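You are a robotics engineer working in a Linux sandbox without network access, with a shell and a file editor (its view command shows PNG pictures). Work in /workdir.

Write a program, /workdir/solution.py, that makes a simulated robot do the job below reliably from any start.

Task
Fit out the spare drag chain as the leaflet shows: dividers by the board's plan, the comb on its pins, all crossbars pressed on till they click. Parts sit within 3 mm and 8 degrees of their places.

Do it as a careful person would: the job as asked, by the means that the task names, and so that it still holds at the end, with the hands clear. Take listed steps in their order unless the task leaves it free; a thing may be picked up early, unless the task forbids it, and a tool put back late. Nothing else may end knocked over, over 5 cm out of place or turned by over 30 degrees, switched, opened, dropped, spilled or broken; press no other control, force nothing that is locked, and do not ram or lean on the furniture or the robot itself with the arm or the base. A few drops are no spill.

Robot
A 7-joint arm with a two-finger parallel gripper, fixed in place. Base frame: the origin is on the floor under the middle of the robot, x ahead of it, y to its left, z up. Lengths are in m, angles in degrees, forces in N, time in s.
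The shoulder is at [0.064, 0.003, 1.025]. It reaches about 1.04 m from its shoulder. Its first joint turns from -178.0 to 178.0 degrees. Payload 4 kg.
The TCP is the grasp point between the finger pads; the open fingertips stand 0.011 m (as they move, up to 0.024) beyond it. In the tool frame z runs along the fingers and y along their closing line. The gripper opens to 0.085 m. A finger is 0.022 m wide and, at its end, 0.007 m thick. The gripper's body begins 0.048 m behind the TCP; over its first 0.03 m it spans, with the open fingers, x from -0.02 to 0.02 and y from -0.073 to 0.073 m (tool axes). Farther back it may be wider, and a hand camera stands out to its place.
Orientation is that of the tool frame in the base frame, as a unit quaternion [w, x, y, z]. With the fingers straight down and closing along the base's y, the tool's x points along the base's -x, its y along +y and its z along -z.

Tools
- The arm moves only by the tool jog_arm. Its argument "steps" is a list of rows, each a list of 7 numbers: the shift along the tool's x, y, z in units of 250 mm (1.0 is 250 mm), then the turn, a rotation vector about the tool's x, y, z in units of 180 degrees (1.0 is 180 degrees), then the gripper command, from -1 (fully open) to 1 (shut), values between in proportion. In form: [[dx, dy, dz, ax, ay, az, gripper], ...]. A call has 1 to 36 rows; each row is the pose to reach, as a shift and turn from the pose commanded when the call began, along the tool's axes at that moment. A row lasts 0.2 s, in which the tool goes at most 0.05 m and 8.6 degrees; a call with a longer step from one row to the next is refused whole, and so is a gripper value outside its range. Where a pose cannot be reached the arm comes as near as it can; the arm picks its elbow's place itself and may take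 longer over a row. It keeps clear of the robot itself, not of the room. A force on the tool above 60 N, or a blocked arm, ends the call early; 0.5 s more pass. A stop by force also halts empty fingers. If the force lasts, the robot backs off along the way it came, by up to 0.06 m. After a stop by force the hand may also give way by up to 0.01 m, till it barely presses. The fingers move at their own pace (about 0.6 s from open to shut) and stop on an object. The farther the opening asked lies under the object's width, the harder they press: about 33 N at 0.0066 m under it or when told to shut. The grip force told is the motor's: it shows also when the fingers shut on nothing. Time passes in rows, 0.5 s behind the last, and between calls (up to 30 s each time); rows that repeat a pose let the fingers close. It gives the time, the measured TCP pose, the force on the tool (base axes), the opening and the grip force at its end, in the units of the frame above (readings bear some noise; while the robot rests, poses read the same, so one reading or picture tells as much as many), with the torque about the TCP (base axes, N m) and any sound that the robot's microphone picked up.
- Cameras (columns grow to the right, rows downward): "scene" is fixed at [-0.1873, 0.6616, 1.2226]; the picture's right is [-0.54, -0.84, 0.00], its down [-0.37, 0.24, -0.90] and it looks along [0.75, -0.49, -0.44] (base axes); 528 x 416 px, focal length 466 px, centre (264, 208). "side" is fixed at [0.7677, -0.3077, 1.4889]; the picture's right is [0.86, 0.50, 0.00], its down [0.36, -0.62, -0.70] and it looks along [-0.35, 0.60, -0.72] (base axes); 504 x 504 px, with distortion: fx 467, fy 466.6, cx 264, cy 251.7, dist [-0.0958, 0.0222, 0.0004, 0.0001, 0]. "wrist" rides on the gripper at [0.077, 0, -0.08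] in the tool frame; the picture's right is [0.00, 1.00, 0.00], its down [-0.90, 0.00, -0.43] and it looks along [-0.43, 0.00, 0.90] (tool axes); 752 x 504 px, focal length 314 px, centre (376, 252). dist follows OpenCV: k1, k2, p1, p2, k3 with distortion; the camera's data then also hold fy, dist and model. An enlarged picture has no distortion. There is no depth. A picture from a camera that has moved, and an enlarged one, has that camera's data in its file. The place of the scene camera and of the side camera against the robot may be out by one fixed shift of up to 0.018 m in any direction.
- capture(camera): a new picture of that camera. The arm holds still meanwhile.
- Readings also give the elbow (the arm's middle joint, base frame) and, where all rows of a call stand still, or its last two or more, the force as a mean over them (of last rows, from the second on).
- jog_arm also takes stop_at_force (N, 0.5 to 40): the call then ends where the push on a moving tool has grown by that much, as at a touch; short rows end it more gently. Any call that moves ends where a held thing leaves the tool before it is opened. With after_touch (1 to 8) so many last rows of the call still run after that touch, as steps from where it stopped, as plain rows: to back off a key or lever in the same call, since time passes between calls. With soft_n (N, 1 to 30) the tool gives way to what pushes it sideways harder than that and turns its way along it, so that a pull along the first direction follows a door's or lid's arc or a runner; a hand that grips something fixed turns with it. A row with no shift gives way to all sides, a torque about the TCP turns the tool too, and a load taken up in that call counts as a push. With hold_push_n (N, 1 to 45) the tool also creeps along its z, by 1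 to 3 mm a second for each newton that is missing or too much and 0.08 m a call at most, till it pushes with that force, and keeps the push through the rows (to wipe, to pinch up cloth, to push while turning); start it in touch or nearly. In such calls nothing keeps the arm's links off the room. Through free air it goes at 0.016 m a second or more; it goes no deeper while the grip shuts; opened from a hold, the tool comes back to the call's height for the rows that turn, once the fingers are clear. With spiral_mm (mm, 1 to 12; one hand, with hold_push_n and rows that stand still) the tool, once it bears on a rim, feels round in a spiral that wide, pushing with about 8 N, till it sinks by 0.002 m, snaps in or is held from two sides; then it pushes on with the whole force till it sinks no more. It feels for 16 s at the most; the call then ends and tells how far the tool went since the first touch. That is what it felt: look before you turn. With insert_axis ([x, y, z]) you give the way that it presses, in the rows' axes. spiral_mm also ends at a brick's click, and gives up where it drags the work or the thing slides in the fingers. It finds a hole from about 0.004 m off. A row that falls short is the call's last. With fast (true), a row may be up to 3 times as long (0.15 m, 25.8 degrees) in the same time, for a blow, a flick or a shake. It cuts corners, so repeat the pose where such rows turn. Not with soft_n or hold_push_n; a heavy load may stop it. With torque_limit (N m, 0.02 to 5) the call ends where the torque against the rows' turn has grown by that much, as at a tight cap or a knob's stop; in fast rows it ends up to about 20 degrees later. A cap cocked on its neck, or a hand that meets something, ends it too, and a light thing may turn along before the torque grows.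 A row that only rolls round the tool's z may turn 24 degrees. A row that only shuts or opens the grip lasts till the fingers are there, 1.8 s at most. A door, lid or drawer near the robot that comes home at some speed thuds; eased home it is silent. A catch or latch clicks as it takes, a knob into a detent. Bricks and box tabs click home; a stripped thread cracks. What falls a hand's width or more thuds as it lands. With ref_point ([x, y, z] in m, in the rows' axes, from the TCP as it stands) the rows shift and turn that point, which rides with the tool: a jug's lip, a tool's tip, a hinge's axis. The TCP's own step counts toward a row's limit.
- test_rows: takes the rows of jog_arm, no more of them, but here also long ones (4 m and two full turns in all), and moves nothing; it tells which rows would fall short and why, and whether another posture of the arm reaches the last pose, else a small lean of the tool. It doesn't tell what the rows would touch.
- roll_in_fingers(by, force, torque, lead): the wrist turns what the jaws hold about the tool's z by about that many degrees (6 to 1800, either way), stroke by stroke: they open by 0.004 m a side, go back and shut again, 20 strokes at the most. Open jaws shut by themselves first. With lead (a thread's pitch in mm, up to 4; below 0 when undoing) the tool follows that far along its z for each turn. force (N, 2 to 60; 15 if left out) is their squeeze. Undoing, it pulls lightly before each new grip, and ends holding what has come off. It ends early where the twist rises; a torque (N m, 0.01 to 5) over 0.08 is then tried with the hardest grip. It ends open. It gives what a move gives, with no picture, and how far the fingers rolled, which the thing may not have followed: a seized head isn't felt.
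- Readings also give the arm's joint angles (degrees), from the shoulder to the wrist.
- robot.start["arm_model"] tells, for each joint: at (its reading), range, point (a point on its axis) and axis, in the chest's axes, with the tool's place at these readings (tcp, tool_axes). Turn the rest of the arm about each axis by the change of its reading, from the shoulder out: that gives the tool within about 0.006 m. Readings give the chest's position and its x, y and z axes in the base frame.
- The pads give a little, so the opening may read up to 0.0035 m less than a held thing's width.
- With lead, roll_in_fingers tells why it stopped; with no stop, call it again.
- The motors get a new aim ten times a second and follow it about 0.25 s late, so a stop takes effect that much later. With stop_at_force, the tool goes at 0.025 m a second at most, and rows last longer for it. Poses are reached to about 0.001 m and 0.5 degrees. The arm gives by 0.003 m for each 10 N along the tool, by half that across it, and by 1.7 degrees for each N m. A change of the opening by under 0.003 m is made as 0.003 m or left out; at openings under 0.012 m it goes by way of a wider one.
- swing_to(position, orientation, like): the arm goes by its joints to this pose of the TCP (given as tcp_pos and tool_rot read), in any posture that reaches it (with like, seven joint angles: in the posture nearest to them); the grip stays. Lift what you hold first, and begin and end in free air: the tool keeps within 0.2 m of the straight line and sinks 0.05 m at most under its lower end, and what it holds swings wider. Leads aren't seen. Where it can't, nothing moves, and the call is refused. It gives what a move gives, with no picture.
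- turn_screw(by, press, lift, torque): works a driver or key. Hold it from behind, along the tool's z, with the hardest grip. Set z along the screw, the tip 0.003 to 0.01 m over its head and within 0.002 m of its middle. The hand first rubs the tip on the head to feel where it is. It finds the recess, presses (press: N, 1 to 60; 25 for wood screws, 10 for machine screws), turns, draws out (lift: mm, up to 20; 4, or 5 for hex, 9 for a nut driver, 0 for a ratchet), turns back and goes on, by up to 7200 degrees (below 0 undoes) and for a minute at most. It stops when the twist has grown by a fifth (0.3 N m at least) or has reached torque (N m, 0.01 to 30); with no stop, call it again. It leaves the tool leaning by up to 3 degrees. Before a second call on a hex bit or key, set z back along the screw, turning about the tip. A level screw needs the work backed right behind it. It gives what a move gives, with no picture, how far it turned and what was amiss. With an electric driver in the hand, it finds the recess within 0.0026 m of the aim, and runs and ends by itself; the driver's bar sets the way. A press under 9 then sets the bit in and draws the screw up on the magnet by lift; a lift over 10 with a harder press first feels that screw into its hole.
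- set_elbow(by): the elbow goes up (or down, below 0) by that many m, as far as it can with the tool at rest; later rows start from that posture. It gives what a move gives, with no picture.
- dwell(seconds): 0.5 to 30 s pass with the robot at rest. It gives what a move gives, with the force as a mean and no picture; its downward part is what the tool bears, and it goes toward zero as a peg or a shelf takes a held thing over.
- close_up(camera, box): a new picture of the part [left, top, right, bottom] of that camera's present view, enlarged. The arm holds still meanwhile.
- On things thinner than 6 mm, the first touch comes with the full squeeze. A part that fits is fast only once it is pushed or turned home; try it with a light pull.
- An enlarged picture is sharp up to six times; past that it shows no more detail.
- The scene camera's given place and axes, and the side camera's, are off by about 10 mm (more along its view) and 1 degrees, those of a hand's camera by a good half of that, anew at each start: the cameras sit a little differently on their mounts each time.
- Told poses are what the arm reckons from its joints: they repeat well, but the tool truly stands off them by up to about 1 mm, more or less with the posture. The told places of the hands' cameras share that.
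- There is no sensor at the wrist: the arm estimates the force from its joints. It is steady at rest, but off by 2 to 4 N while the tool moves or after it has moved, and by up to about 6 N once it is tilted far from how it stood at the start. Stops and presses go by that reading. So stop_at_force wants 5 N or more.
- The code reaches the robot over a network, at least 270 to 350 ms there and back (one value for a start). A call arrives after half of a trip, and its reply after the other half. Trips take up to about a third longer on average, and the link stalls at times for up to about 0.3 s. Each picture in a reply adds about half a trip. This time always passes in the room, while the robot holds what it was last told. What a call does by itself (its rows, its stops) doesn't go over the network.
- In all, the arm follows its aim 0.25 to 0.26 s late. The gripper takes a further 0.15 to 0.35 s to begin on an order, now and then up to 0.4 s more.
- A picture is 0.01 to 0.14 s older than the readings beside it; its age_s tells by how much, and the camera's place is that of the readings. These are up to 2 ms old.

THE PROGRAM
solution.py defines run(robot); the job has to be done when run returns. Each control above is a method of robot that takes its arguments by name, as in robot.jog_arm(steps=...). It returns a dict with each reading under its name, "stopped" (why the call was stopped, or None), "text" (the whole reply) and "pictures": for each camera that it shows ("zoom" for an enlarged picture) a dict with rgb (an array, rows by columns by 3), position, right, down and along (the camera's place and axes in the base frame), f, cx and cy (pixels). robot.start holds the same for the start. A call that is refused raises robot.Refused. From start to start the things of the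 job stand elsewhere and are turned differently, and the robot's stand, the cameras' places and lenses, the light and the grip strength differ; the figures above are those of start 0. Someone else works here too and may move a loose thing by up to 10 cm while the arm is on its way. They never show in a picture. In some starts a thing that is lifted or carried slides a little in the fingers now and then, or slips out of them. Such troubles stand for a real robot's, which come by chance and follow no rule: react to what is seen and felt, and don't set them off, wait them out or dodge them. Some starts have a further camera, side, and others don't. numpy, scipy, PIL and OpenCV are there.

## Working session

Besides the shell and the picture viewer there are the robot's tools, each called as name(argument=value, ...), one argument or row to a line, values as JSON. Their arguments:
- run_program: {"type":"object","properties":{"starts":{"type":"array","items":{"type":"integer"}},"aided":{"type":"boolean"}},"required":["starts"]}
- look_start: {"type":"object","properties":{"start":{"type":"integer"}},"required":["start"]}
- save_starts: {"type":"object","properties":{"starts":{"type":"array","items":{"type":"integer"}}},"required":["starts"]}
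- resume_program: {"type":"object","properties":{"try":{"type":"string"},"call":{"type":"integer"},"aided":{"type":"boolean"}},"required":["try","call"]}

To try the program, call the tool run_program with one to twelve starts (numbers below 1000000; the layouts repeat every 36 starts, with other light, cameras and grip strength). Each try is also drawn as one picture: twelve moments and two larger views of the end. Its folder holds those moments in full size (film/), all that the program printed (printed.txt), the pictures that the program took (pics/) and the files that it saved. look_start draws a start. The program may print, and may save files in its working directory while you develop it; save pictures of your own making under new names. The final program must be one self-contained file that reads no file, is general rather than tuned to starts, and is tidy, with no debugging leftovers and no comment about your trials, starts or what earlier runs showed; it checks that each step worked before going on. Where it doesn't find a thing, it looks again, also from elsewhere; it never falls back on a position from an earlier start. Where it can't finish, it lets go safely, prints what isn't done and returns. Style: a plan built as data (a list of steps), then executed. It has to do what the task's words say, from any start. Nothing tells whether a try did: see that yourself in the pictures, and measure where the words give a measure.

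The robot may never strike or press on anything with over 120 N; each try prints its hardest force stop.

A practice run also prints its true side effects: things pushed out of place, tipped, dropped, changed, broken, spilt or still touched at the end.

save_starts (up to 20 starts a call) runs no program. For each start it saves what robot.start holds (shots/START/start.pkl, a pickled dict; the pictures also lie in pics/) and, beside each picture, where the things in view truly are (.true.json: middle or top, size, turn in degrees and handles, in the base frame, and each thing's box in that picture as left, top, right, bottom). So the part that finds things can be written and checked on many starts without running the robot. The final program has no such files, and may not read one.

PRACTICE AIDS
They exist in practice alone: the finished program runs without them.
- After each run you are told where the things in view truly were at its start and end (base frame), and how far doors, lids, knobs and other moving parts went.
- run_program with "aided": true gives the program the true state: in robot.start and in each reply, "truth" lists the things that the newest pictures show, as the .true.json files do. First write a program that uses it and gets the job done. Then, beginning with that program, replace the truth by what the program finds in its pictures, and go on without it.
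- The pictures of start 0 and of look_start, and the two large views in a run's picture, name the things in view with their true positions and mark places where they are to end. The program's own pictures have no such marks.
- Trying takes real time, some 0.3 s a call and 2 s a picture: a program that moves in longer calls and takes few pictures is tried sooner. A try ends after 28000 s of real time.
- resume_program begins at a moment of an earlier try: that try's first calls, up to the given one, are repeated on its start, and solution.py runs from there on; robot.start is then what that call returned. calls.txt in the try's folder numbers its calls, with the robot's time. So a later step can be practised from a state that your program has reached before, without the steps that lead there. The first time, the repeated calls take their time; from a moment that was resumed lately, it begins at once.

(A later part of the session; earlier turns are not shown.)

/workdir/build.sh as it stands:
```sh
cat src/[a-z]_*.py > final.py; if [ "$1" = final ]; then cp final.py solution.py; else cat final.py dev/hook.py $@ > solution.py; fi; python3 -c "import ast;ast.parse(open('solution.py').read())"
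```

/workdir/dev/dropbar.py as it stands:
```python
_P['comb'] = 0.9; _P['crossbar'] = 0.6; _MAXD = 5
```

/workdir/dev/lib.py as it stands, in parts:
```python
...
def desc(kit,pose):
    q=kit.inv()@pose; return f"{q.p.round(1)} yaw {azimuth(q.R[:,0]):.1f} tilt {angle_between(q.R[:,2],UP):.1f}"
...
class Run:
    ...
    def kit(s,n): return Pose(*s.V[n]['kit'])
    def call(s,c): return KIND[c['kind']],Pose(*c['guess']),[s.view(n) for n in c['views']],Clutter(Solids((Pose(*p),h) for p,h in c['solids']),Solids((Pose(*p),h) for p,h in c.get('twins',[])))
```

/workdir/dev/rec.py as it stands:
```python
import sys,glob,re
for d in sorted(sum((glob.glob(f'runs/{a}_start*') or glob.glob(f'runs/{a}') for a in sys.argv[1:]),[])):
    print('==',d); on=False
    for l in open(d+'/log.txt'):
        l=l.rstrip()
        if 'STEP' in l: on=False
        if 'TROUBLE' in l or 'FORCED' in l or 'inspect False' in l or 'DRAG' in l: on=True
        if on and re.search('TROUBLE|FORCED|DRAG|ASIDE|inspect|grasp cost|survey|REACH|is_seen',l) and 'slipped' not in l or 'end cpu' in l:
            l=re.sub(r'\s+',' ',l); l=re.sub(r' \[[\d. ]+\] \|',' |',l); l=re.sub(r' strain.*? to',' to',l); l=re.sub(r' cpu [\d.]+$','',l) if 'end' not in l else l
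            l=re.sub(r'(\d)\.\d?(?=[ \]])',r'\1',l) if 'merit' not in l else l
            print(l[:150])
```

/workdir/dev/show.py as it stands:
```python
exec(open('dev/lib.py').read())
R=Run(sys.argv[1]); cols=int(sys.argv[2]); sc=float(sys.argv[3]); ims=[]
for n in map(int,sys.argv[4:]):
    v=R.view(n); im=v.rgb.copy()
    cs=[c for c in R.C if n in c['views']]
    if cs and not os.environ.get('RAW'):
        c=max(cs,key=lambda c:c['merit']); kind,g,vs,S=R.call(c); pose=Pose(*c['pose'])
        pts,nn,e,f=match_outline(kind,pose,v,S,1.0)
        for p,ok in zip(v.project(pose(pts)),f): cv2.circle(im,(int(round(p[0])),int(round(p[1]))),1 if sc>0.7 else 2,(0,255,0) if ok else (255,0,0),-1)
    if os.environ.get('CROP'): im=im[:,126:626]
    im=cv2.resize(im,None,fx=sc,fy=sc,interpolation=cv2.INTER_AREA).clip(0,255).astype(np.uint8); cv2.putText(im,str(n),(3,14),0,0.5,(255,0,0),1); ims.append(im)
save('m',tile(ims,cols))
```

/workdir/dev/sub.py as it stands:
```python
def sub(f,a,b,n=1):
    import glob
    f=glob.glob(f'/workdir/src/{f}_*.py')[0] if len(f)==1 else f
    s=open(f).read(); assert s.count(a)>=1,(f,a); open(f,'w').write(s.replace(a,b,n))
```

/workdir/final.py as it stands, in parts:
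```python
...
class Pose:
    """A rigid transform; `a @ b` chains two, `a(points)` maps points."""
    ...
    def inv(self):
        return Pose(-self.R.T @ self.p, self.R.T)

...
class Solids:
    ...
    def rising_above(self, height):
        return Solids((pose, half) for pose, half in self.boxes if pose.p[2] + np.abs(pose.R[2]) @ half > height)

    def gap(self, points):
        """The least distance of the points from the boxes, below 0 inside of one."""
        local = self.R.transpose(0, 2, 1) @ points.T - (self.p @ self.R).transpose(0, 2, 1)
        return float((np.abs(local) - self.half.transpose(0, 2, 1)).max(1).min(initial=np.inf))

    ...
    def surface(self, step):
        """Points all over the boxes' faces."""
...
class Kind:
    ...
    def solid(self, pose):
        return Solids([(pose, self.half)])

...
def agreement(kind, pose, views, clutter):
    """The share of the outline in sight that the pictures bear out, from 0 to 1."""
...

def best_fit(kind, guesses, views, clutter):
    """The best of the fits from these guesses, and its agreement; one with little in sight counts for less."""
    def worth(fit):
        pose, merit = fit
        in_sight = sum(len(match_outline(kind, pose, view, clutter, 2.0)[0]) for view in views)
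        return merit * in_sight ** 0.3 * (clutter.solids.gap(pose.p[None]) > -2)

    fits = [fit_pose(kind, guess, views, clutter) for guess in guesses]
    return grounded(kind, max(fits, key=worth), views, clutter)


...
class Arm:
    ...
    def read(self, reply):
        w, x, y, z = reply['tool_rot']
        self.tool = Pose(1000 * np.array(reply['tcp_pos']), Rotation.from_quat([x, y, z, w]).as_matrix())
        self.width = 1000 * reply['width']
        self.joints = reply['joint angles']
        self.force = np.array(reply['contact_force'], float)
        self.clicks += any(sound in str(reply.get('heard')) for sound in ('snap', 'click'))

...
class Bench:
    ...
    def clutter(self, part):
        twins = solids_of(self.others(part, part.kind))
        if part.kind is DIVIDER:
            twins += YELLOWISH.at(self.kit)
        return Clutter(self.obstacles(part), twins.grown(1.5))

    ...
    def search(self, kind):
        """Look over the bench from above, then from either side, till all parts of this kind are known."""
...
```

```bash
cd /workdir && sed -n 140,192p runs/030_start19/log.txt | sed 's/the force on the tool changed.*got//' | cut -c1-200; awk -F'[][ ]' '$2>=120 && $2<=160' runs/030_start16/log.txt | sed 's/the force on the tool changed.*got//' | cut -c1-180
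```

```text
[334 655s]     push: over aim [-0.1 -0.1 12.5] F [ 1.6 -5.9 16. ]
[335 657s] STEP fit divider [-22.  51.  30.]
[339 665s]     is_seen_in divider [ 0.1  0.1 -0.1] [-1.4  0.3 -0.3] merit 0.94  |true-est [-0.7  0.  -0.8] yaw 0 tilt 0
[339 665s] STEP fit crossbar [-22.  40.  53.]
[343 673s]     ribs 0.0
[343 673s]     ribs 4.5
[343 673s] inspect True crossbar [351.6 -66.   -1.2] yaw 112.2 pitch 0.2 roll -35.9 [0.85 0.83 0.68]  |true-est [-0.6 -0.1 -3. ] yaw -158 tilt 0
[343 673s]     grasp cost 6.0 w 76.0/85 pad 80 skew 0 lean 36/0 head -37/-95 strain 0.2/0.0 to [-21.8  40.   52.9] yaw 90.0 pitch 0.0 roll 0.0 cpu 1.2
[345 682s]     pick crossbar [-0.1  0.2 -0.2] [-0. -0. -0.] merit 0.47  |true-est [-0.6  0.  -2.8] yaw -158 tilt 0
[351 692s]     shut 75.9 [351.3 -66.4  -1. ] yaw 21.9 pitch 35.9 roll 180.0
[352 694s]     picked w 75.89999999999999 J [ 53.  55.  41. 100. -20.  10. -37.]
[354 698s]     measure_slide crossbar [-0.2  1.4 -5.8] [-0.  0. -0.] merit 0.55  |true-est [-0.1 -0.1  2. ] yaw -180 tilt 38
[358 704s]     push: over aim [0.3 0.6 4.8] F [ 0.5 -3.   5.3]
[365 716s]     is_seen_in crossbar [0.6 1.6 0.8] [3.8 0.3 0.4] merit 0.81  |true-est [-1.  -0.   0.1] yaw -180 tilt 25
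[365 716s] STEP press crossbar [-22.  40.  53.]
[370 727s]     push: over aim [ 0.2 -0.1 11.1] F [ 1.3 -7.1 15.7]
[371 728s]     push: over aim [ 0.2 -0.1 13.6] F [ 1.3 -8.2 18.6]
[372 730s]     push: over aim [ 0.3 -0.  16. ] F [ 1.3 -9.3 21.4]
[373 731s]     push: over aim [ 0.3  0.  18.5] F [  1.6 -11.   25.5]
[374 732s]     push: over aim [ 0.3  0.2 20.9] F [  1.7 -12.2  28.3]
[375 734s]     push: over aim [ 0.4  0.2 23.3] F [  1.8 -13.9  32.4]
[376 735s]     push: over aim [ 0.4  0.4 25.8] F [  1.8 -15.   35.1]
[379 740s] labels [460.4 445.2 749.4] -45.03 [-3.1  1.5  3.1] [0.15 0.16 0.53] [1.]
[387 754s]     ribs 5.7
[387 754s]     ribs 0.0
[387 754s] inspect True crossbar [-22.9  41.2  53.4] yaw 89.9 pitch -0.0 roll 0.0 [0.67 0.67 0.6  0.67 0.6  0.67 0.6  0.76 0.76 0.65 0.76 0.65 0.76 0.65]  |true-est [-0.8  0.   0.4] yaw -180 tilt 24
[387 754s]     grasp cost 0.4 w 16.0/32 pad 177 skew 0 lean 5/5 head -5/-5 strain 0.0/0.0 to [-21.8  40.   52.9] yaw 90.0 pitch 0.0 roll 0.0 cpu 0.2
[389 759s]     pick crossbar [-0.  -0.9  0. ] [0.1 0.  0.2] merit 0.48  |true-est [-1.7  0.   0.4] yaw -180 tilt 24
[395 768s]     shut 16.1 [-22.2  42.   50.6] yaw 90.3 pitch 5.2 roll 179.9
[396 770s]     picked w 16.1 J [ 61.  52.  24.  65. -22.  62.   8.]
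[398 772s]     measure_slide crossbar [-1.  -0.5 -1.2] [ 0.  -0.2 -0.1] merit 0.71  |true-est [-1.  -0.4  0.6] yaw -180 tilt 2
[402 779s]     push: over aim [-0.3  1.4  4. ] F [-1.1  2.2  3.5]
[405 784s] STEP fit crossbar [-22.  40.  53.]
[409 790s]     is_seen_in crossbar [ 0.  -0.2 -0. ] [-0.2  0.  -0.2] merit 0.78  |true-est [-0.7 -0.2 -0.1] yaw -180 tilt 0
[414 800s]     push: over aim [-0.7  0.5  8.3] F [ 1.2 -5.3 12.6]
[415 801s]   ! jog_arm None  snap F [-3.8 -4.5 13.2] w 0.0 J [ 58.  57.  21.  57. -18.  69.   5.]
[415 801s]     push: over aim [-0.3  0.2  9.6] F [ 0.5 -5.9 13.2]
[416 803s] STEP fit divider [22. 29. 30.]
[420 810s]     is_seen_in divider [0.2 0.6 0.1] [-0.9  0.5 -0.4] merit 0.95  |true-est [-1.3 -0.4 -1. ] yaw 0 tilt 0
[420 810s] STEP fit crossbar [22. 40. 53.]
[424 817s]     ribs 12.1
[424 817s]     ribs 0.0
[424 817s] inspect True crossbar [196.9  75.9   5.2] yaw 91.9 pitch -0.0 roll 0.0 [0.68 0.97 0.67]  |true-est [-0.7  0.1 -0.4] yaw -178 tilt 0
[424 817s]     grasp cost 0.6 w 16.0/32 pad 133 skew 0 lean 5/5 head 16/-1 strain 0.0/0.0 to [21.8 40.  52.9] yaw 90.0 pitch 0.0 roll 0.0 cpu 0.2
[426 822s]     pick crossbar [ 0.5 -0.   0.2] [-0.  -0.2 -0.1] merit 0.94  |true-est [-0.7 -0.5 -0.6] yaw -178 tilt 0
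[432 831s]     shut 16.1 [197.2  76.3   4.3] yaw 92.0 pitch 4.9 roll 179.9
[433 833s]     picked w 16.1 J [ 36.  63.  16.  49. -17.  66.  24.]
[435 836s]     measure_slide crossbar [ 0.6 -0.7  0.7] [ 0.  -0.1 -0. ] merit 0.82  |true-est [-0.9 -0.9 -0.6] yaw -180 tilt 1
[439 843s]     push: over aim [-1.   0.6  2.9] F [ 0.2 -1.3  2.3]
[446 853s]     is_seen_in crossbar [ 0.7  0.  -0.1] [-1.1 -0.   0.5] merit 0.77  |true-est [-1.  -0.1 -0. ] yaw -179 tilt 0
[446 853s] STEP press crossbar [22. 40. 53.]
[450 862s]     push: over aim [0.2 0.5 8.4] F [ 1.4 -5.5  9.8]
[451 863s]     push: over aim [ 0.2  0.6 10.8] F [ 1.4 -6.6 12.8]
[121 262s]     pick divider [0.3 0.3 0. ] [0.1 0.  0.6] merit 0.97  |true-est [-0.4 -0.8 -0.7] yaw -0 tilt 0
[127 272s]     shut 3.9 [-264.7    4.4   10.1] yaw 179.3 pitch -0.4 roll 179.7
[128 273s]     picked w 3.9 J [ 63.  49. -15.  80.  14.  53.  52.]
[129 275s]   ! jog_arm stopped in row 4: the held thing left the tool; the commanded pose is now the measured one  None F [ 1.8  1.  -0.4] w 0.0 J [ 60.  44. -15.  80.  12.  58.  5
[129 275s] TROUBLE a divider slipped out of the fingers
[131 279s] labels [424.2 339.4 749.7] -44.99 [ 2.4 -0.8 -1.5] [ 0.01 -0.02 -0.3 ] [0.98]
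[139 295s] inspect True divider [-238.1   23.7    5.4] yaw 173.1 pitch -1.9 roll 105.6 [0.33 0.43 0.94 0.39 0.34 0.94 0.39 0.28 0.94 0.38 0.92 0.36 0.92 0.1  0.25 0.92 0.36 0.43 0.
[139 295s]     grasp cost 28.8 w 24.0/40 pad 32 skew 0 lean 2/15 head -29/-114 strain 0.0/0.0 to [-215.  -80.    9.] yaw 90.0 pitch 0.0 roll 90.0 cpu 32.3
[141 331s]     pick divider [ 0.7 -0.  -0.1] [-0.3  0.   0.1] merit 0.83  |true-est [ 0.2 -0.1  0.2] yaw 173 tilt 75
[146 340s]     shut 24.2 [-237.6   38.1    2.5] yaw 83.2 pitch -0.3 roll 178.3
[147 341s]     picked w 24.2 J [ 74.  52.  12.  74.  -9.  56. -23.]
[152 352s]     push: over aim [-0.2 -0.1  3.7] F [2.5 0.8 7.8]
[159 364s] inspect True divider [-215.3    5.2   15.1] yaw -0.5 pitch -0.0 roll -0.0 [0.95 0.95 0.25 0.55]  |true-est [ 0.  -0.7 -0.5] yaw -0 tilt 0
[159 364s]     grasp cost 0.0 w 4.0/20 pad 462 skew 0 lean 0/0 head 68/94 strain 0.0/0.0 to [21.8 29.  29.7] yaw 0.0 pitch 0.0 roll 0.0 cpu 0.2
```

```bash
cd /workdir && python3 dev/show.py 030_start19 2 0.9 341 343 363 365 && python3 - <<'E'
exec(open('dev/lib.py').read())
R=Run('030_start19')
for c in R.C:
    if 343 in c['views'] or 365 in c['views']:
        kind,g,vs,S=R.call(c); k=R.kit(343); p=Pose(*c['pose'])
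        print(c['by'],desc(k,g),'->',desc(k,p),round(c['merit'],2),[ (k.inv()(v.camera.p)-k.inv()(p.p)).round() for v in vs])
E
```

```text
best_fit [351.9 -66.1  -1.4] yaw 112.3 tilt 113.5 -> [351.6 -66.   -1.2] yaw 112.2 tilt 144.1 0.85 [array([-66.,   8., 175.]), array([ 67., -14., 175.])]
best_fit [351.9 -66.1  -4. ] yaw 108.0 tilt 0.0 -> [352.1 -65.9  -3.8] yaw 112.3 tilt 4.1 0.83 [array([-66.,   8., 177.]), array([ 66., -14., 177.])]
best_fit [351.9 -66.1  -1. ] yaw 108.0 tilt 90.0 -> [350.1 -66.6   2.2] yaw 112.2 tilt 105.2 0.68 [array([-64.,   8., 171.]), array([ 68., -14., 171.])]
is_seen_in [-21.8  40.   52.9] yaw 90.0 tilt 0.0 -> [-23.5  40.6  53.7] yaw 90.4 tilt 3.8 0.81 [array([ 57., -33., 175.]), array([-58.,  34., 173.])]
```

View /workdir/pics/m.png

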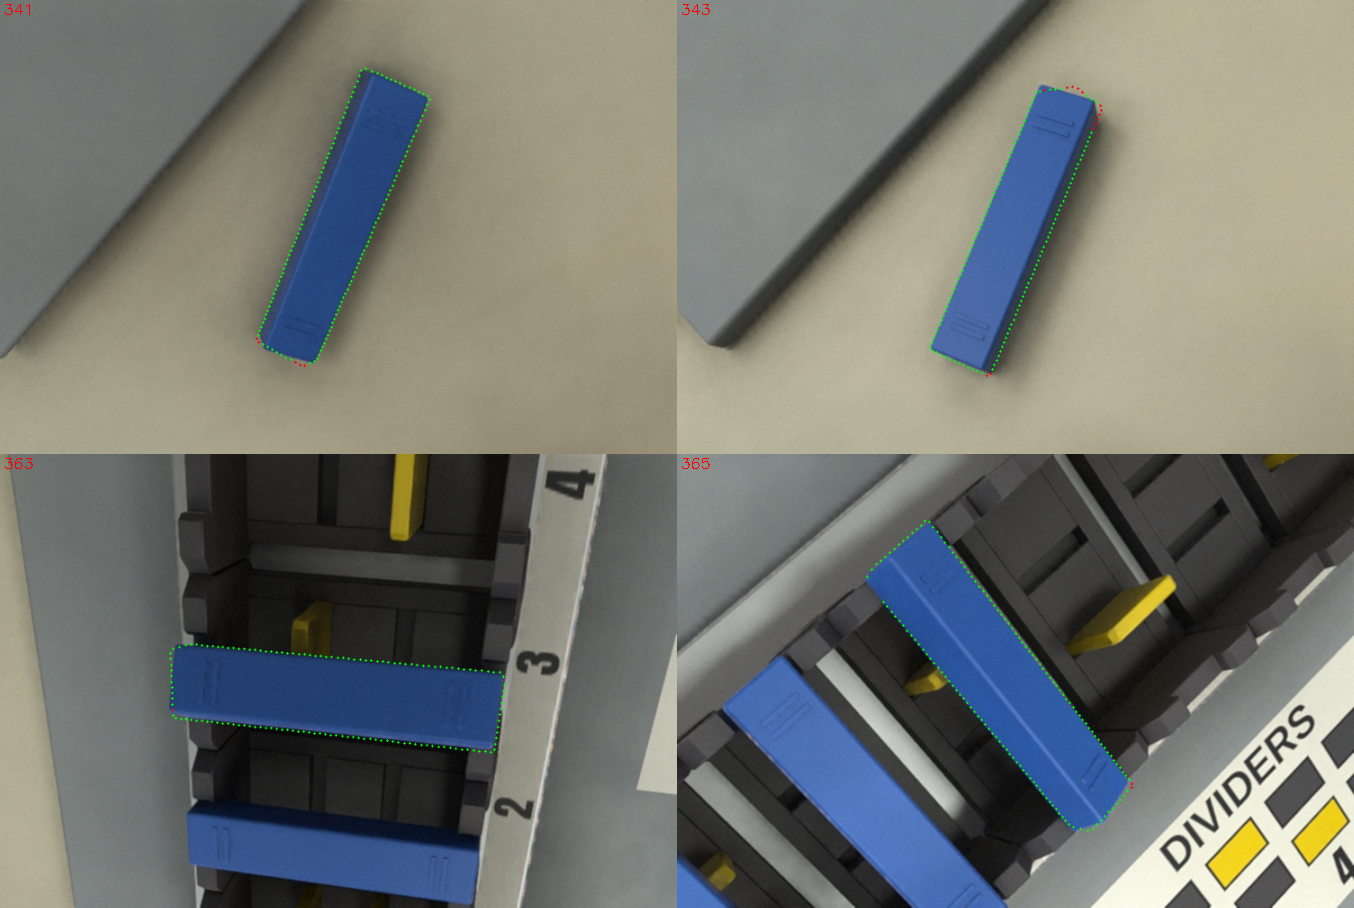

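```bash
cd /workdir && cat > dev/tilt.py <<'E'
import glob,re,numpy as np,sys
n=0
for f in sorted(glob.glob('runs/0[2-9]*/log.txt')):
    txt=re.sub(r'\n ',' ',open(f).read())
    for l in txt.split('\n'):
        m=re.search(r'\[(\d+) \d+s\] inspect True (\w+) (\[.*?\]) yaw \S+ pitch (\S+) roll (\S+) .*true-est (\[.*?\]) yaw \S+ tilt (\S+)',l)
        if not m: continue
        p,r,t=np.radians(float(m[4])),np.radians(float(m[5])),float(m[7]); e=np.degrees(np.arccos(np.cos(p)*np.cos(r))); n+=1
        if m[2]=='divider': e,t=min(e,180-e),min(t,180-t)
        if abs(e-t)>5: print(f[5:-8],m[1],m[2],m[3],m[4],m[5],'est',round(e),'true',t,m[6])
print(n)
E
python3 dev/tilt.py; cat dev/t22.py
```

```text
022_start10 466 crossbar [249.7 176.7  -5. ] -0.4 5.5 est 6 true 0.0 [ 0.6 -0.1 -0.1]
022_start35 366 crossbar [366.7 -54.4  -3.5] 0.3 8.7 est 9 true 0.0 [ 0.4 -0.4 -0.7]
022_start35 478 crossbar [187.9 163.8   0.6] 0.2 -84.7 est 85 true 90.0 [ 0.5 -1.4 -1.8]
022_start7 413 crossbar [240.6 152.9   3.6] -9.6 -7.3 est 12 true 19.0 [1.  0.8 1.9]
023_start7 156 divider [-23.   53.   23.3] 2.6 84.4 est 84 true 90.0 [ 0.6  1.3 -1.7]
023_start7 208 divider [-267.     5.8   11.9] -23.4 4.3 est 24 true 68.0 [-0.9 -0.1  3.7]
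023_start9 190 divider [-265.1    5.7   10.9] -3.1 84.9 est 85 true 90.0 [-0.5 -0.6 -1.4]
023_start9 564 divider [-215.8   89.4    9.6] 2.3 84.0 est 84 true 90.0 [-0.3 -0.9 -0.2]
023_start9 586 divider [-264.3   91.5   15.6] 0.0 -0.0 est 0 true 6.0 [-0.5 -0.9  0.8]
024_start3 51 divider [-93.7  12.1  10.4] 6.2 -6.8 est 9 true 90.0 [ 5.2  8.4 12.3]
024_start3 65 divider [-93.   12.1  10.2] 4.7 -6.6 est 8 true 90.0 [ 4.5  8.4 12.4]
024_start3 79 divider [-93.   12.3  10.2] 4.7 -6.4 est 8 true 90.0 [ 4.5  8.2 12.5]
024_start3 93 divider [-93.   12.1  10.3] 4.6 -6.5 est 8 true 90.0 [ 4.5  8.4 12.4]
024_start3 107 divider [-92.9  12.3  10.4] 4.6 -6.5 est 8 true 90.0 [ 4.4  8.2 12.3]
024_start3 117 divider [-94.9  13.5  12.4] 18.4 -7.7 est 20 true 90.0 [ 6.4  7.  10.3]
024_start3 131 divider [-92.9  12.2  10. ] 4.6 -6.5 est 8 true 90.0 [ 4.4  8.3 12.6]
024_start3 145 divider [-93.1  12.4  10.2] 4.9 -6.4 est 8 true 90.0 [ 4.5  8.1 12.5]
024_start3 155 divider [-94.9  13.4  12.1] 18.8 -7.4 est 20 true 90.0 [ 6.4  7.1 10.6]
024_start3 169 divider [-93.1  12.2   9.9] 4.6 -6.5 est 8 true 90.0 [ 4.6  8.3 12.7]
024_start3 183 divider [-92.8  12.2  10. ] 4.8 -6.5 est 8 true 90.0 [ 4.3  8.3 12.6]
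027_start3 178 divider [-99.5  66.8  43.8] -5.0 -2.4 est 6 true 0.0 [ 0.3 -0.3 -7.9]
027_start7 259 divider [-185.9   51.2    4.4] -6.5 95.3 est 85 true 90.0 [ 0.2  1.2 -2. ]
030_start19 343 crossbar [351.6 -66.   -1.2] 0.2 -35.9 est 36 true 0.0 [-0.6 -0.1 -3. ]
030_start19 387 crossbar [-22.9  41.2  53.4] -0.0 0.0 est 0 true 24.0 [-0.8  0.   0.4]
608
# replay stray inspections
exec(open('dev/lib.py').read())
import re
def cases(name):
    R=Run(name); seen=set()
    for c in R.C:
        if c['by']!='<genexpr>' and c['by']!='<listcomp>' or len(c['views'])!=2 or tuple(c['views']) in seen: continue
        seen.add(tuple(c['views'])); n=c['views'][1]; kit=R.kit(n); kind=KIND[c['kind']]
        j=Bench.__new__(Bench); j.kit=kit; j.fitted={}; j.held=None; j.loose=[]
        for p,h in c['solids'][len(KIT_SOLIDS.boxes):]:
            j.loose.append(Part([k for k in KINDS if np.allclose(k.half,h)][0],Pose(*p)))
        part=Part(kind,Pose(*c['guess']),stray=True)
        T=[t for m in c['views'] for t in R.V[m]['truth'] if kind.name in t['name'] and min([np.linalg.norm(1000*np.array(t['centre'])-o.pose.p) for o in j.loose if o.kind is kind]+[99])>7]
        if not T: continue
        t=min(T,key=lambda t:np.linalg.norm(1000*np.array(t['centre'])-part.pose.p)); tp=1000*np.array(t['centre']); q=kit.inv()(tp)
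        if kind is DIVIDER and min(np.linalg.norm(q-s.pose.p) for s in HOLDER_SEATS)<3 or kind is not DIVIDER and t['tilt']<20 and q[2]<15: continue
        old=max([d for d in R.C if d['views']==c['views']],key=lambda d:d['merit'])
        yield R,c,j,part,tp,q,t,old
if __name__=='__main__':
  for name in sys.argv[1:]:
    last=None
    for R,c,j,part,tp,q,t,old in cases(name):
        if last is not None and np.linalg.norm(q-last)<1.5:
            k+=1
            if k>int(os.environ.get('K',3)): continue
        else: k=0
        last=q
        t0=time.time(); pose,m=j.measure(part,[R.view(n) for n in c['views']])
        e,eo=np.linalg.norm(pose.p-tp),np.linalg.norm(old['pose'][0]-tp)
        if e>2.8 or eo>2.8 or m<0.6: print(name,c['views'],part.kind.name,q.round(),t['tilt'],f'off {np.linalg.norm((part.pose.p-tp)[:2]):.0f} old {eo:.1f}/{old["merit"]:.2f} new {e:.1f}/{m:.2f}',((tp-pose.p)@j.kit.R).round() if 2.8<e<30 else '',flush=True)
```

```bash
cd /workdir && OMP_NUM_THREADS=1 python3 dev/t22.py 028_start0 028_start8 029_start1 > /tmp/before.txt; python3 - <<'E'
exec(open('dev/sub.py').read())
sub('e','''def best_fit(kind, guesses, views, clutter):
    """The best of the fits from these guesses, and its agreement; one with little in sight counts for less."""
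''','''def is_at_rest(kind, pose, solids):
    """Whether the part lies on one of its faces, or else has something to lean on."""
    skin = kind.solid(pose).surface(3.0)
    return np.abs(pose.R[2]).max() > 0.98 or solids.rising_above(skin[:, 2].min() + 3).gap(skin) < 3


def best_fit(kind, guesses, views, clutter):
    """The best of the fits from these guesses, and its agreement.

    One with little in sight counts for less, and so does one that would topple."""
''')
sub('e','''        return merit * in_sight ** 0.3 * (clutter.solids.gap(pose.p[None]) > -2)
''','''        buried = clutter.solids.gap(pose.p[None]) < -2
        return 0.0 if buried else merit * in_sight ** 0.3 * (1.0 if is_at_rest(kind, pose, clutter.solids) else 0.8)
''')
E
OMP_NUM_THREADS=1 python3 - <<'E'
exec(open('dev/lib.py').read())
R=Run('030_start19'); cs=[c for c in R.C if 343 in c['views']]
kind,g,vs,S=R.call(cs[0]); p,m=best_fit(kind,[Pose(*c['guess']) for c in cs],vs,S); print(desc(R.kit(343),p),m)
E
OMP_NUM_THREADS=1 python3 dev/t22.py 028_start0 028_start8 029_start1 > /tmp/after.txt; diff /tmp/before.txt /tmp/after.txt; wc -l /tmp/after.txt
```

```text
[352.1 -65.9  -3.8] yaw 112.3 tilt 4.1 0.8323511290117249
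0 /tmp/after.txt
```

```bash
cd /workdir && sed -i "s/if c\['by'\]!='<genexpr>' and c\['by'\]!='<listcomp>' or/if c['by'] not in ('<genexpr>','<listcomp>','best_fit') or/" dev/t22.py && (OMP_NUM_THREADS=1 python3 dev/t22.py 028_start0 028_start8 029_start1 028_start4 > /tmp/a1.txt & OMP_NUM_THREADS=1 python3 dev/t22.py 028_start10 028_start11 029_start2 029_start6 030_start16 > /tmp/a2.txt; wait); cat /tmp/a1.txt /tmp/a2.txt
```

```text
028_start0 [236, 238] divider [-214.  -32.    2.] 90 off 114 old 115.8/0.00 new 115.8/0.00 
028_start0 [250, 252] divider [-214.  -53.    5.] 90 off 5 old 0.9/0.60 new 0.9/0.60 
028_start0 [254, 256] divider [-214.  -53.    5.] 90 off 1 old 1.2/0.58 new 1.2/0.58 
028_start0 [258, 260] divider [-214.  -53.    5.] 90 off 1 old 1.2/0.58 new 1.2/0.58 
028_start0 [262, 264] divider [-214.  -53.    5.] 90 off 1 old 1.2/0.58 new 1.2/0.58 
028_start8 [45, 47] divider [-124.   31.   32.] 90 off 1 old 3.1/0.89 new 3.1/0.89 [-1.  0. -3.]
029_start1 [253, 255] crossbar [-32. -12.  35.] 64 off 93 old 42.4/0.57 new 42.4/0.57 
029_start1 [257, 259] crossbar [-32. -12.  35.] 64 off 33 old 19.1/0.39 new 19.2/0.35 [  1.  -3. -19.]
029_start1 [271, 273] crossbar [-32. -12.  35.] 64 off 11 old 33.1/0.42 new 33.2/0.41 
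029_start1 [275, 277] crossbar [-32. -12.  35.] 64 off 23 old 23.8/0.29 new 23.8/0.29 [17. -6. 15.]
029_start1 [470, 472] crossbar [135.  45.  38.] 62 off 114 old 115.5/0.00 new 115.5/0.00 
029_start1 [589, 591] divider [110.  27.  28.] 11 off 2 old 3.1/0.95 new 3.1/0.95 [ 1. -0. -3.]
028_start4 [85, 87] divider [-334.   91.    6.] 180 off 192 old 192.5/0.00 new 192.5/0.00 
028_start4 [178, 180] divider [-208.  -42.   12.] 90 off 136 old 3.4/0.99 new 3.4/0.99 [ 1. -1. -3.]
028_start4 [248, 250] divider [-77.  60.  22.] 90 off 2 old 13.1/0.72 new 1.9/0.71 
028_start4 [269, 271] divider [-214.  -79.    9.] 90 off 2 old 3.0/0.80 new 3.0/0.80 [ 3.  0. -1.]
028_start10 [294, 296] divider [-126.  -43.   14.] 0 off 122 old 121.9/0.00 new 121.9/0.00 
028_start11 [41, 43] divider [-203.   70.   15.] 0 off 102 old 101.8/0.00 new 101.8/0.00 
028_start11 [267, 269] divider [-253. -103.    2.] 90 off 128 old 16.5/0.54 new 16.5/0.54 [ -9.  -2. -14.]
029_start2 [280, 282] crossbar [  95. -146.    5.] 180 off 1 old 2.8/0.90 new 0.9/0.90 
029_start2 [530, 532] crossbar [65. 44. 51.] 0 off 1 old 7.1/0.60 new 7.1/0.60 [-1.  1. -7.]
```

```bash
cd /workdir && sh build.sh dev/drop.py dev/dropbar.py
```

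```text
(no output)
```

run_program(
  starts=[5,14,17,23,28,35],
  aided=true,
)

```text
start 5: the program ran to its end; ended at 1172 s after 610 calls; force stops 0; side effects: none; picture: runs/031_start5/film.png
truly, at the start (base frame, m): yellow divider middle [0.407, 0.626, 0.764], turned -45.0 degrees; yellow divider middle [0.371, 0.661, 0.764], turned -45.0 degrees; yellow divider middle [0.346, 0.566, 0.764], turned -45.0 degrees; yellow divider middle [0.311, 0.601, 0.764], turned -45.0 degrees; yellow divider middle [0.286, 0.506, 0.764], turned -45.0 degrees; yellow divider middle [0.251, 0.541, 0.764], turned -45.0 degrees; strain relief comb middle [0.293, 0.38, 0.759], turned -23.0 degrees; blue crossbar middle [0.689, 0.315, 0.754], turned -45.0 degrees; blue crossbar middle [0.718, 0.286, 0.754], turned -45.0 degrees; blue crossbar middle [0.753, 0.154, 0.745], turned -139.0 degrees; blue crossbar middle [0.549, 0.26, 0.754], turned -58.0 degrees; blue crossbar middle [0.626, 0.194, 0.754], turned -45.0 degrees; blue crossbar middle [0.583, 0.102, 0.753], turned -76.0 degrees
truly, at the end (base frame, m): yellow divider middle [0.515, 0.462, 0.778], turned -45.0 degrees; yellow divider middle [0.439, 0.508, 0.778], turned -45.0 degrees; yellow divider middle [0.593, 0.354, 0.778], turned -45.0 degrees; yellow divider middle [0.531, 0.415, 0.778], turned -45.0 degrees; yellow divider middle [0.454, 0.524, 0.778], turned -44.0 degrees; yellow divider middle [0.609, 0.369, 0.778], turned -44.0 degrees; strain relief comb middle [0.418, 0.544, 0.778], turned -45.0 degrees; blue crossbar middle [0.539, 0.423, 0.801], turned 135.0 degrees; blue crossbar middle [0.601, 0.362, 0.801], turned -45.0 degrees; blue crossbar middle [0.57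, 0.392, 0.801], turned -45.0 degrees; blue crossbar middle [0.477, 0.485, 0.801], turned -45.0 degrees; blue crossbar middle [0.508, 0.454, 0.801], turned -45.0 degrees; blue crossbar middle [0.446, 0.516, 0.801], turned -45.0 degrees; spare drag chain middle [0.523, 0.439, 0.775], turned -45.0 degrees; chain kit board middle [0.495, 0.41, 0.748], turned -45.0 degrees; chain leaflet middle [0.7, 0.61, 0.873], turned -47.0 degrees
Trying again: a comb slipped out of the fingers.
Trying again: a crossbar slipped out of the fingers.
Trying again: a crossbar slipped out of the fingers.
Trying again: a crossbar slipped out of the fingers.
Trying again: a crossbar slipped out of the fingers.
The drag chain is fitted out.

start 14: the program ran to its end; ended at 1126 s after 602 calls; force stops 0; side effects: none; picture: runs/031_start14/film.png
truly, at the start (base frame, m): yellow divider middle [0.265, 0.626, 0.764], turned -45.0 degrees; yellow divider middle [0.23, 0.661, 0.764], turned -45.0 degrees; yellow divider middle [0.205, 0.566, 0.764], turned -45.0 degrees; yellow divider middle [0.17, 0.601, 0.764], turned -45.0 degrees; yellow divider middle [0.145, 0.506, 0.764], turned -45.0 degrees; yellow divider middle [0.11, 0.541, 0.764], turned -45.0 degrees; strain relief comb middle [0.276, 0.365, 0.762], turned 118.0 degrees; blue crossbar middle [0.584, 0.382, 0.754], turned 76.0 degrees; blue crossbar middle [0.576, 0.286, 0.754], turned -45.0 degrees; blue crossbar middle [0.652, 0.242, 0.748], turned -158.0 degrees; blue crossbar middle [0.443, 0.214, 0.754], turned -54.0 degrees; blue crossbar middle [0.479, 0.156, 0.754], turned -78.0 degrees; blue crossbar middle [0.612, 0.148, 0.745], turned 114.0 degrees; chain kit board middle [0.354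, 0.41, 0.748], turned -45.0 degrees; spare drag chain middle [0.382, 0.438, 0.775], turned -45.0 degrees
truly, at the end (base frame, m): yellow divider middle [0.375, 0.462, 0.778], turned -45.0 degrees; yellow divider middle [0.298, 0.508, 0.778], turned -45.0 degrees; yellow divider middle [0.451, 0.354, 0.778], turned -45.0 degrees; yellow divider middle [0.39, 0.416, 0.778], turned -45.0 degrees; yellow divider middle [0.313, 0.524, 0.778], turned -45.0 degrees; yellow divider middle [0.467, 0.37, 0.778], turned -45.0 degrees; strain relief comb middle [0.277, 0.545, 0.778], turned 135.0 degrees; blue crossbar middle [0.459, 0.362, 0.801], turned 135.0 degrees; blue crossbar middle [0.398, 0.423, 0.801], turned 135.0 degrees; blue crossbar middle [0.428, 0.393, 0.801], turned 134.0 degrees; blue crossbar middle [0.305, 0.516, 0.801], turned -45.0 degrees; blue crossbar middle [0.336, 0.485, 0.801], turned -45.0 degrees; blue crossbar middle [0.367, 0.454, 0.801], turned 135.0 degrees; spare drag chain middle [0.382, 0.439, 0.775], turned -45.0 degrees; chain kit board middle [0.354, 0.41, 0.748], turned -45.0 degrees; chain leaflet middle [0.605, 0.634, 0.873], turned -57.0 degrees
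Trying again: a comb slipped out of the fingers.
Trying again: the crossbar did not click.
Trying again: a crossbar slipped out of the fingers.
The drag chain is fitted out.

start 17: the program ran to its end; ended at 1424 s after 717 calls; force stops 0; side effects: none; picture: runs/031_start17/film.png
truly, at the start (base frame, m): yellow divider middle [0.371, 0.59, 0.764], turned -45.0 degrees; yellow divider middle [0.336, 0.626, 0.764], turned -45.0 degrees; yellow divider middle [0.311, 0.53, 0.764], turned -45.0 degrees; yellow divider middle [0.276, 0.566, 0.764], turned -45.0 degrees; yellow divider middle [0.251, 0.47, 0.764], turned -45.0 degrees; yellow divider middle [0.216, 0.506, 0.764], turned -45.0 degrees; strain relief comb middle [0.332, 0.357, 0.762], turned 141.0 degrees; blue crossbar middle [0.636, 0.25, 0.754], turned -77.0 degrees; blue crossbar middle [0.76, 0.319, 0.751], turned -11.0 degrees; blue crossbar middle [0.757, 0.205, 0.751], turned 10.0 degrees; blue crossbar middle [0.562, 0.187, 0.754], turned -45.0 degrees; blue crossbar middle [0.59, 0.159, 0.754], turned -45.0 degrees; blue crossbar middle [0.628, 0.109, 0.754], turned 0.0 degrees; chain kit board middle [0.46, 0.375, 0.748], turned -45.0 degrees; spare drag chain middle [0.488, 0.403, 0.775], turned -45.0 degrees; green hose plug middle [0.821, 0.177, 0.747], turned -45.0 degrees
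truly, at the end (base frame, m): yellow divider middle [0.481, 0.426, 0.778], turned -45.0 degrees; yellow divider middle [0.404, 0.472, 0.778], turned -46.0 degrees; yellow divider middle [0.558, 0.318, 0.778], turned -46.0 degrees; yellow divider middle [0.496, 0.38, 0.778], turned -45.0 degrees; yellow divider middle [0.419, 0.488, 0.778], turned -45.0 degrees; yellow divider middle [0.573, 0.334, 0.778], turned -45.0 degrees; strain relief comb middle [0.383, 0.509, 0.778], turned 135.0 degrees; blue crossbar middle [0.503, 0.387, 0.8], turned -45.0 degrees; blue crossbar middle [0.565, 0.326, 0.801], turned 135.0 degrees; blue crossbar middle [0.534, 0.357, 0.801], turned -45.0 degrees; blue crossbar middle [0.411, 0.48, 0.801], turned -45.0 degrees; blue crossbar middle [0.442, 0.449, 0.801], turned -45.0 degrees; blue crossbar middle [0.473, 0.419, 0.801], turned 135.0 degrees; spare drag chain middle [0.488, 0.403, 0.775], turned -45.0 degrees; chain kit board middle [0.46, 0.375, 0.748], turned -45.0 degrees; chain leaflet middle [0.619, 0.637, 0.873], turned -52.0 degrees
Trying again: a comb slipped out of the fingers.
Trying again: a crossbar slipped out of the fingers.
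Trying again: a crossbar slipped out of the fingers.
Trying again: a crossbar slipped out of the fingers.
Trying again: a crossbar slipped out of the fingers.
The drag chain is fitted out.

start 23: the program ran to its end; ended at 1438 s after 727 calls; force stops 0; side effects: none; picture: runs/031_start23/film.png
truly, at the start (base frame, m): yellow divider middle [0.336, 0.626, 0.764], turned -45.0 degrees; yellow divider middle [0.301, 0.661, 0.764], turned -45.0 degrees; yellow divider middle [0.276, 0.566, 0.764], turned -45.0 degrees; yellow divider middle [0.24, 0.601, 0.764], turned -45.0 degrees; yellow divider middle [0.216, 0.506, 0.764], turned -45.0 degrees; yellow divider middle [0.18, 0.541, 0.764], turned -45.0 degrees; strain relief comb middle [0.279, 0.312, 0.748], turned 61.0 degrees; blue crossbar middle [0.619, 0.315, 0.754], turned -45.0 degrees; blue crossbar middle [0.647, 0.286, 0.754], turned -45.0 degrees; blue crossbar middle [0.666, 0.218, 0.754], turned 73.0 degrees; blue crossbar middle [0.448, 0.212, 0.754], turned -166.0 degrees; blue crossbar middle [0.492, 0.128, 0.754], turned -102.0 degrees; blue crossbar middle [0.646, 0.125, 0.745], turned -114.0 degrees; chain kit board middle [0.424, 0.41, 0.748], turned -45.0 degrees; spare drag chain middle [0.453, 0.438, 0.775], turned -45.0 degrees
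truly, at the end (base frame, m): yellow divider middle [0.446, 0.462, 0.778], turned -45.0 degrees; yellow divider middle [0.367, 0.508, 0.778], turned -45.0 degrees; yellow divider middle [0.522, 0.354, 0.778], turned -45.0 degrees; yellow divider middle [0.46, 0.416, 0.778], turned -45.0 degrees; yellow divider middle [0.384, 0.524, 0.778], turned -45.0 degrees; yellow divider middle [0.538, 0.37, 0.778], turned -45.0 degrees; strain relief comb middle [0.347, 0.544, 0.778], turned 135.0 degrees; blue crossbar middle [0.468, 0.423, 0.801], turned -46.0 degrees; blue crossbar middle [0.53, 0.362, 0.801], turned -45.0 degrees; blue crossbar middle [0.499, 0.393, 0.801], turned 135.0 degrees; blue crossbar middle [0.376, 0.516, 0.801], turned -45.0 degrees; blue crossbar middle [0.407, 0.485, 0.801], turned -44.0 degrees; blue crossbar middle [0.437, 0.454, 0.801], turned 135.0 degrees; spare drag chain middle [0.453, 0.439, 0.775], turned -45.0 degrees; chain kit board middle [0.424, 0.41, 0.748], turned -45.0 degrees; chain leaflet middle [0.659, 0.656, 0.873], turned -30.0 degrees
Trying again: a divider slipped out of the fingers.
Trying again: a comb slipped out of the fingers.
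Trying again: the fingers did not get hold of the crossbar.
Trying again: a crossbar slipped out of the fingers.
Trying again: a crossbar slipped out of the fingers.
Trying again: a crossbar slipped out of the fingers.
Trying again: a crossbar slipped out of the fingers.
Trying again: the crossbar did not click.
The drag chain is fitted out.

start 28: the program ran to its end; ended at 1340 s after 711 calls; force stops 0; side effects: none; picture: runs/031_start28/film.png
truly, at the start (base frame, m): yellow divider middle [0.301, 0.661, 0.764], turned -45.0 degrees; yellow divider middle [0.265, 0.697, 0.764], turned -45.0 degrees; yellow divider middle [0.24, 0.601, 0.764], turned -45.0 degrees; yellow divider middle [0.205, 0.636, 0.764], turned -45.0 degrees; yellow divider middle [0.18, 0.541, 0.764], turned -45.0 degrees; yellow divider middle [0.145, 0.576, 0.764], turned -45.0 degrees; strain relief comb middle [0.257, 0.404, 0.762], turned -141.0 degrees; blue crossbar middle [0.63, 0.424, 0.753], turned -101.0 degrees; blue crossbar middle [0.592, 0.289, 0.754], turned 146.0 degrees; blue crossbar middle [0.703, 0.343, 0.754], turned -148.0 degrees; blue crossbar middle [0.481, 0.273, 0.754], turned 78.0 degrees; blue crossbar middle [0.52, 0.23, 0.754], turned -45.0 degrees; blue crossbar middle [0.548, 0.202, 0.754], turned -45.0 degrees; chain kit board middle [0.389, 0.445, 0.748], turned -45.0 degrees; spare drag chain middle [0.417, 0.474, 0.775], turned -45.0 degrees
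truly, at the end (base frame, m): yellow divider middle [0.41, 0.497, 0.778], turned -45.0 degrees; yellow divider middle [0.333, 0.543, 0.778], turned -45.0 degrees; yellow divider middle [0.487, 0.389, 0.778], turned -44.0 degrees; yellow divider middle [0.425, 0.451, 0.778], turned -45.0 degrees; yellow divider middle [0.348, 0.559, 0.778], turned -45.0 degrees; yellow divider middle [0.502, 0.405, 0.778], turned -45.0 degrees; strain relief comb middle [0.311, 0.579, 0.778], turned -45.0 degrees; blue crossbar middle [0.464, 0.428, 0.801], turned 135.0 degrees; blue crossbar middle [0.433, 0.459, 0.801], turned 135.0 degrees; blue crossbar middle [0.494, 0.397, 0.801], turned 135.0 degrees; blue crossbar middle [0.34, 0.551, 0.801], turned -45.0 degrees; blue crossbar middle [0.371, 0.52, 0.801], turned -45.0 degrees; blue crossbar middle [0.402, 0.489, 0.801], turned 135.0 degrees; spare drag chain middle [0.417, 0.474, 0.775], turned -45.0 degrees; chain kit board middle [0.389, 0.446, 0.748], turned -45.0 degrees; chain leaflet middle [0.634, 0.693, 0.873], turned -32.0 degrees
Trying again: a comb slipped out of the fingers.
Trying again: a crossbar slipped out of the fingers.
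Trying again: a crossbar slipped out of the fingers.
Trying again: a crossbar slipped out of the fingers.
Trying again: a crossbar slipped out of the fingers.
The drag chain is fitted out.

start 35: the program ran to its end; ended at 987 s after 517 calls; force stops 0; side effects: none; picture: runs/031_start35/film.png
truly, at the start (base frame, m): yellow divider middle [0.442, 0.59, 0.764], turned -45.0 degrees; yellow divider middle [0.407, 0.626, 0.764], turned -45.0 degrees; yellow divider middle [0.382, 0.53, 0.764], turned -45.0 degrees; yellow divider middle [0.346, 0.566, 0.764], turned -45.0 degrees; yellow divider middle [0.322, 0.47, 0.764], turned -45.0 degrees; yellow divider middle [0.286, 0.506, 0.764], turned -45.0 degrees; strain relief comb middle [0.402, 0.333, 0.762], turned -137.0 degrees; blue crossbar middle [0.779, 0.357, 0.748], turned 138.0 degrees; blue crossbar middle [0.722, 0.248, 0.754], turned -107.0 degrees; blue crossbar middle [0.813, 0.135, 0.745], turned -132.0 degrees; blue crossbar middle [0.639, 0.211, 0.754], turned 144.0 degrees; blue crossbar middle [0.661, 0.159, 0.754], turned -45.0 degrees; blue crossbar middle [0.752, 0.077, 0.745], turned 82.0 degrees; chain kit board middle [0.53, 0.375, 0.748], turned -45.0 degrees
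truly, at the end (base frame, m): yellow divider middle [0.552, 0.426, 0.778], turned -45.0 degrees; yellow divider middle [0.474, 0.473, 0.778], turned -44.0 degrees; yellow divider middle [0.628, 0.318, 0.778], turned -45.0 degrees; yellow divider middle [0.566, 0.38, 0.778], turned -45.0 degrees; yellow divider middle [0.487, 0.487, 0.779], turned -45.0 degrees; yellow divider middle [0.644, 0.334, 0.778], turned -44.0 degrees; strain relief comb middle [0.453, 0.509, 0.778], turned 135.0 degrees; blue crossbar middle [0.779, 0.357, 0.748], turned 138.0 degrees; blue crossbar middle [0.722, 0.248, 0.754], turned -107.0 degrees; blue crossbar middle [0.813, 0.135, 0.745], turned -132.0 degrees; blue crossbar middle [0.491, 0.461, 0.793], turned 99.0 degrees; blue crossbar middle [0.661, 0.159, 0.754], turned -45.0 degrees; blue crossbar middle [0.752, 0.077, 0.745], turned 82.0 degrees; chain kit board middle [0.53, 0.375, 0.748], turned -45.0 degrees; spare drag chain middle [0.559, 0.403, 0.775], turned -45.0 degrees
Trying again: a comb slipped out of the fingers.
Trying again: a crossbar slipped out of the fingers.
Trying again: the fingers did not get hold of the crossbar.
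Trying again: the crossbar is no longer where it was.
Trying again: the crossbar is no longer where it was.
Trying again: the crossbar is no longer where it was.
Trying again: the crossbar is no longer where it was.
Trying again: the crossbar is no longer where it was.
Trying again: the crossbar is no longer where it was.
Trying again: the crossbar is no longer where it was.
Trying again: the crossbar is no longer where it was.
Trying again: the crossbar is no longer where it was.
Trying again: the crossbar is no longer where it was.
Trying again: the crossbar is no longer where it was.
Trying again: the crossbar is no longer where it was.
Trying again: the crossbar is no longer where it was.
Trying again: the crossbar is no longer where it was.
Stopped: the crossbar is no longer where it was. Not done: crossbar laid on link 1; crossbar of link 1 pressed till it clicks; crossbar laid on link 2; crossbar of link 2 pressed till it clicks; divider in link 3, far slot, checked before it is covered; crossbar laid on link 3; crossbar of link 3 pressed till it clicks; divider in link 4, near slot, checked before it is covered; crossbar laid on link 4; crossbar of link 4 pressed till it clicks; crossbar laid on link 5; crossbar of link 5 pressed till it clicks; divider in link 6, near slot, checked before it is covered; divider in link 6, far slot, checked before it is covered; crossbar laid on link 6; crossbar of link 6 pressed till it clicks; comb checked; crossbar of link 1 checked; crossbar of link 2 checked; crossbar of link 3 checked; crossbar of link 4 checked; crossbar of link 5 checked; crossbar of link 6 checked
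```

```bash
cd /workdir; python3 dev/rec.py 031_start35 | cut -c1-150 | head -30; grep -n "pick crossbar" runs/031_start35/log.txt | head -5 | cut -c1-160
```

```text
== runs/031_start35
[190 376s] FORCED DROP row 9 of 19 [-134 13 133] yaw 104 pitch -0 roll 179.9
[200 394s] inspect True comb [-113 -29 21] yaw 132 pitch 13 roll -13 |true-est [-0 -0 -0] yaw -141 tilt 19
[200 394s] grasp cost 0 w 16.0/32 pad 397 skew 0 lean 16/5 head 35/-7 to [-149 40 29] yaw 90 pitch 0 roll 0.0
[220 433s] is_seen_in comb [0.2 0.6 0.3] [ 1.8 -0.2 0.2] merit 0.85 |true-est [-0.2 -0.6 -0.3] yaw 180 tilt 0
[244 477s] FORCED DROP row 8 of 13 [-108 39 123] yaw 90 pitch 0 roll -180.0
[262 510s] inspect False crossbar [-90 33 47] yaw 89 pitch -30 roll 93 |true-est [ 1 -1 -3] yaw 147 tilt 58
[280 546s] inspect True crossbar [-88 31 43] yaw 89 pitch -29 roll 163 |true-est [0 0 0] yaw 147 tilt 58
[280 546s] survey 1 crossbar [-88 31 43] yaw 89 pitch -29 roll 163 |true-est [0 0 0] yaw 147 tilt 58
[288 561s] inspect True crossbar [-89 32 45 ] yaw 90 pitch -29 roll -16 |true-est [ 0 -0 -1 ] yaw 147 tilt 58
[288 561s] grasp cost 13 w 16.0/25 pad 60 skew 0 lean 28/55 head 9/-100 to [-125 -85 5] yaw -0 pitch 0 roll 0.0
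[296 579s] TROUBLE the fingers did not get hold of the crossbar
[308 600s] inspect True crossbar [-90 33 46] yaw 89 pitch -30 roll 89 |true-est [ 1 -1 -2] yaw 144 tilt 60
[308 600s] grasp cost 21 w 10.0/26 pad 97 skew 0 lean 1/30 head -2/55 to [-125 -110 8] yaw 150 pitch 0 roll 90.0
[310 604s] TROUBLE the crossbar is no longer where it was
[326 635s] inspect True crossbar [-90 33 46] yaw 89 pitch -30 roll 91 |true-est [ 1 -1 -2] yaw 144 tilt 60
[326 635s] grasp cost 21 w 10.0/26 pad 106 skew 0 lean 1/30 head -3/55 to [-125 -110 8] yaw 150 pitch 0 roll 90.0
[328 639s] TROUBLE the crossbar is no longer where it was
[344 670s] inspect True crossbar [-90 33 46] yaw 89 pitch -30 roll 91 |true-est [ 1 -1 -2] yaw 144 tilt 60
[344 670s] grasp cost 21 w 10.0/26 pad 116 skew 0 lean 2/30 head -3/55 to [-125 -110 8] yaw 150 pitch 0 roll 90.0
[346 673s] TROUBLE the crossbar is no longer where it was
[362 704s] inspect True crossbar [-90 33 46] yaw 89 pitch -30 roll 91 |true-est [ 1 -1 -2] yaw 144 tilt 60
[362 704s] grasp cost 21 w 10.0/26 pad 106 skew 0 lean 1/30 head -3/55 to [-125 -110 8] yaw 150 pitch 0 roll 90.0
[364 708s] TROUBLE the crossbar is no longer where it was
[376 730s] inspect True crossbar [-90 33 46] yaw 89 pitch -30 roll 90 |true-est [ 1 -1 -2] yaw 144 tilt 60
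[376 730s] grasp cost 21 w 10.0/26 pad 106 skew 0 lean 0/30 head -2/55 to [-125 -110 8] yaw 150 pitch 0 roll 90.0
[378 733s] TROUBLE the crossbar is no longer where it was
[390 755s] inspect True crossbar [-90 33 46] yaw 89 pitch -30 roll 91 |true-est [ 1 -1 -2] yaw 144 tilt 60
[390 755s] grasp cost 21 w 10.0/26 pad 106 skew 0 lean 1/30 head -3/55 to [-125 -110 8] yaw 150 pitch 0 roll 90.0
[392 759s] TROUBLE the crossbar is no longer where it was
93:[234 460s]     pick crossbar [0.  0.2 0.3] [ 0.   0.  -0.1] merit 0.94  |true-est [-0.2 -0.5 -0.3] yaw -171 tilt 0
110:[290 566s]     pick crossbar [-0.8 -0.4 -0.1] [ 0.  -0.2 -0.1] merit 0.74  |true-est [-0.1  0.3 -1.4] yaw 147 tilt 58
120:[310 604s]     pick crossbar [0.1 0.  0. ] [ 0.   0.1 -0. ] merit 0.07  |true-est [ 1.5 -1.3 -2.1] yaw 144 tilt 60
129:[328 639s]     pick crossbar [ 0.2  0.1 -0.2] [-0.1  0.1 -0. ] merit 0.07  |true-est [ 1.7 -1.2 -2.5] yaw 144 tilt 60
138:[346 673s]     pick crossbar [0. 0. 0.] [ 0. -0. -0.] merit 0.06  |true-est [ 1.6 -1.3 -2.6] yaw 144 tilt 60
```

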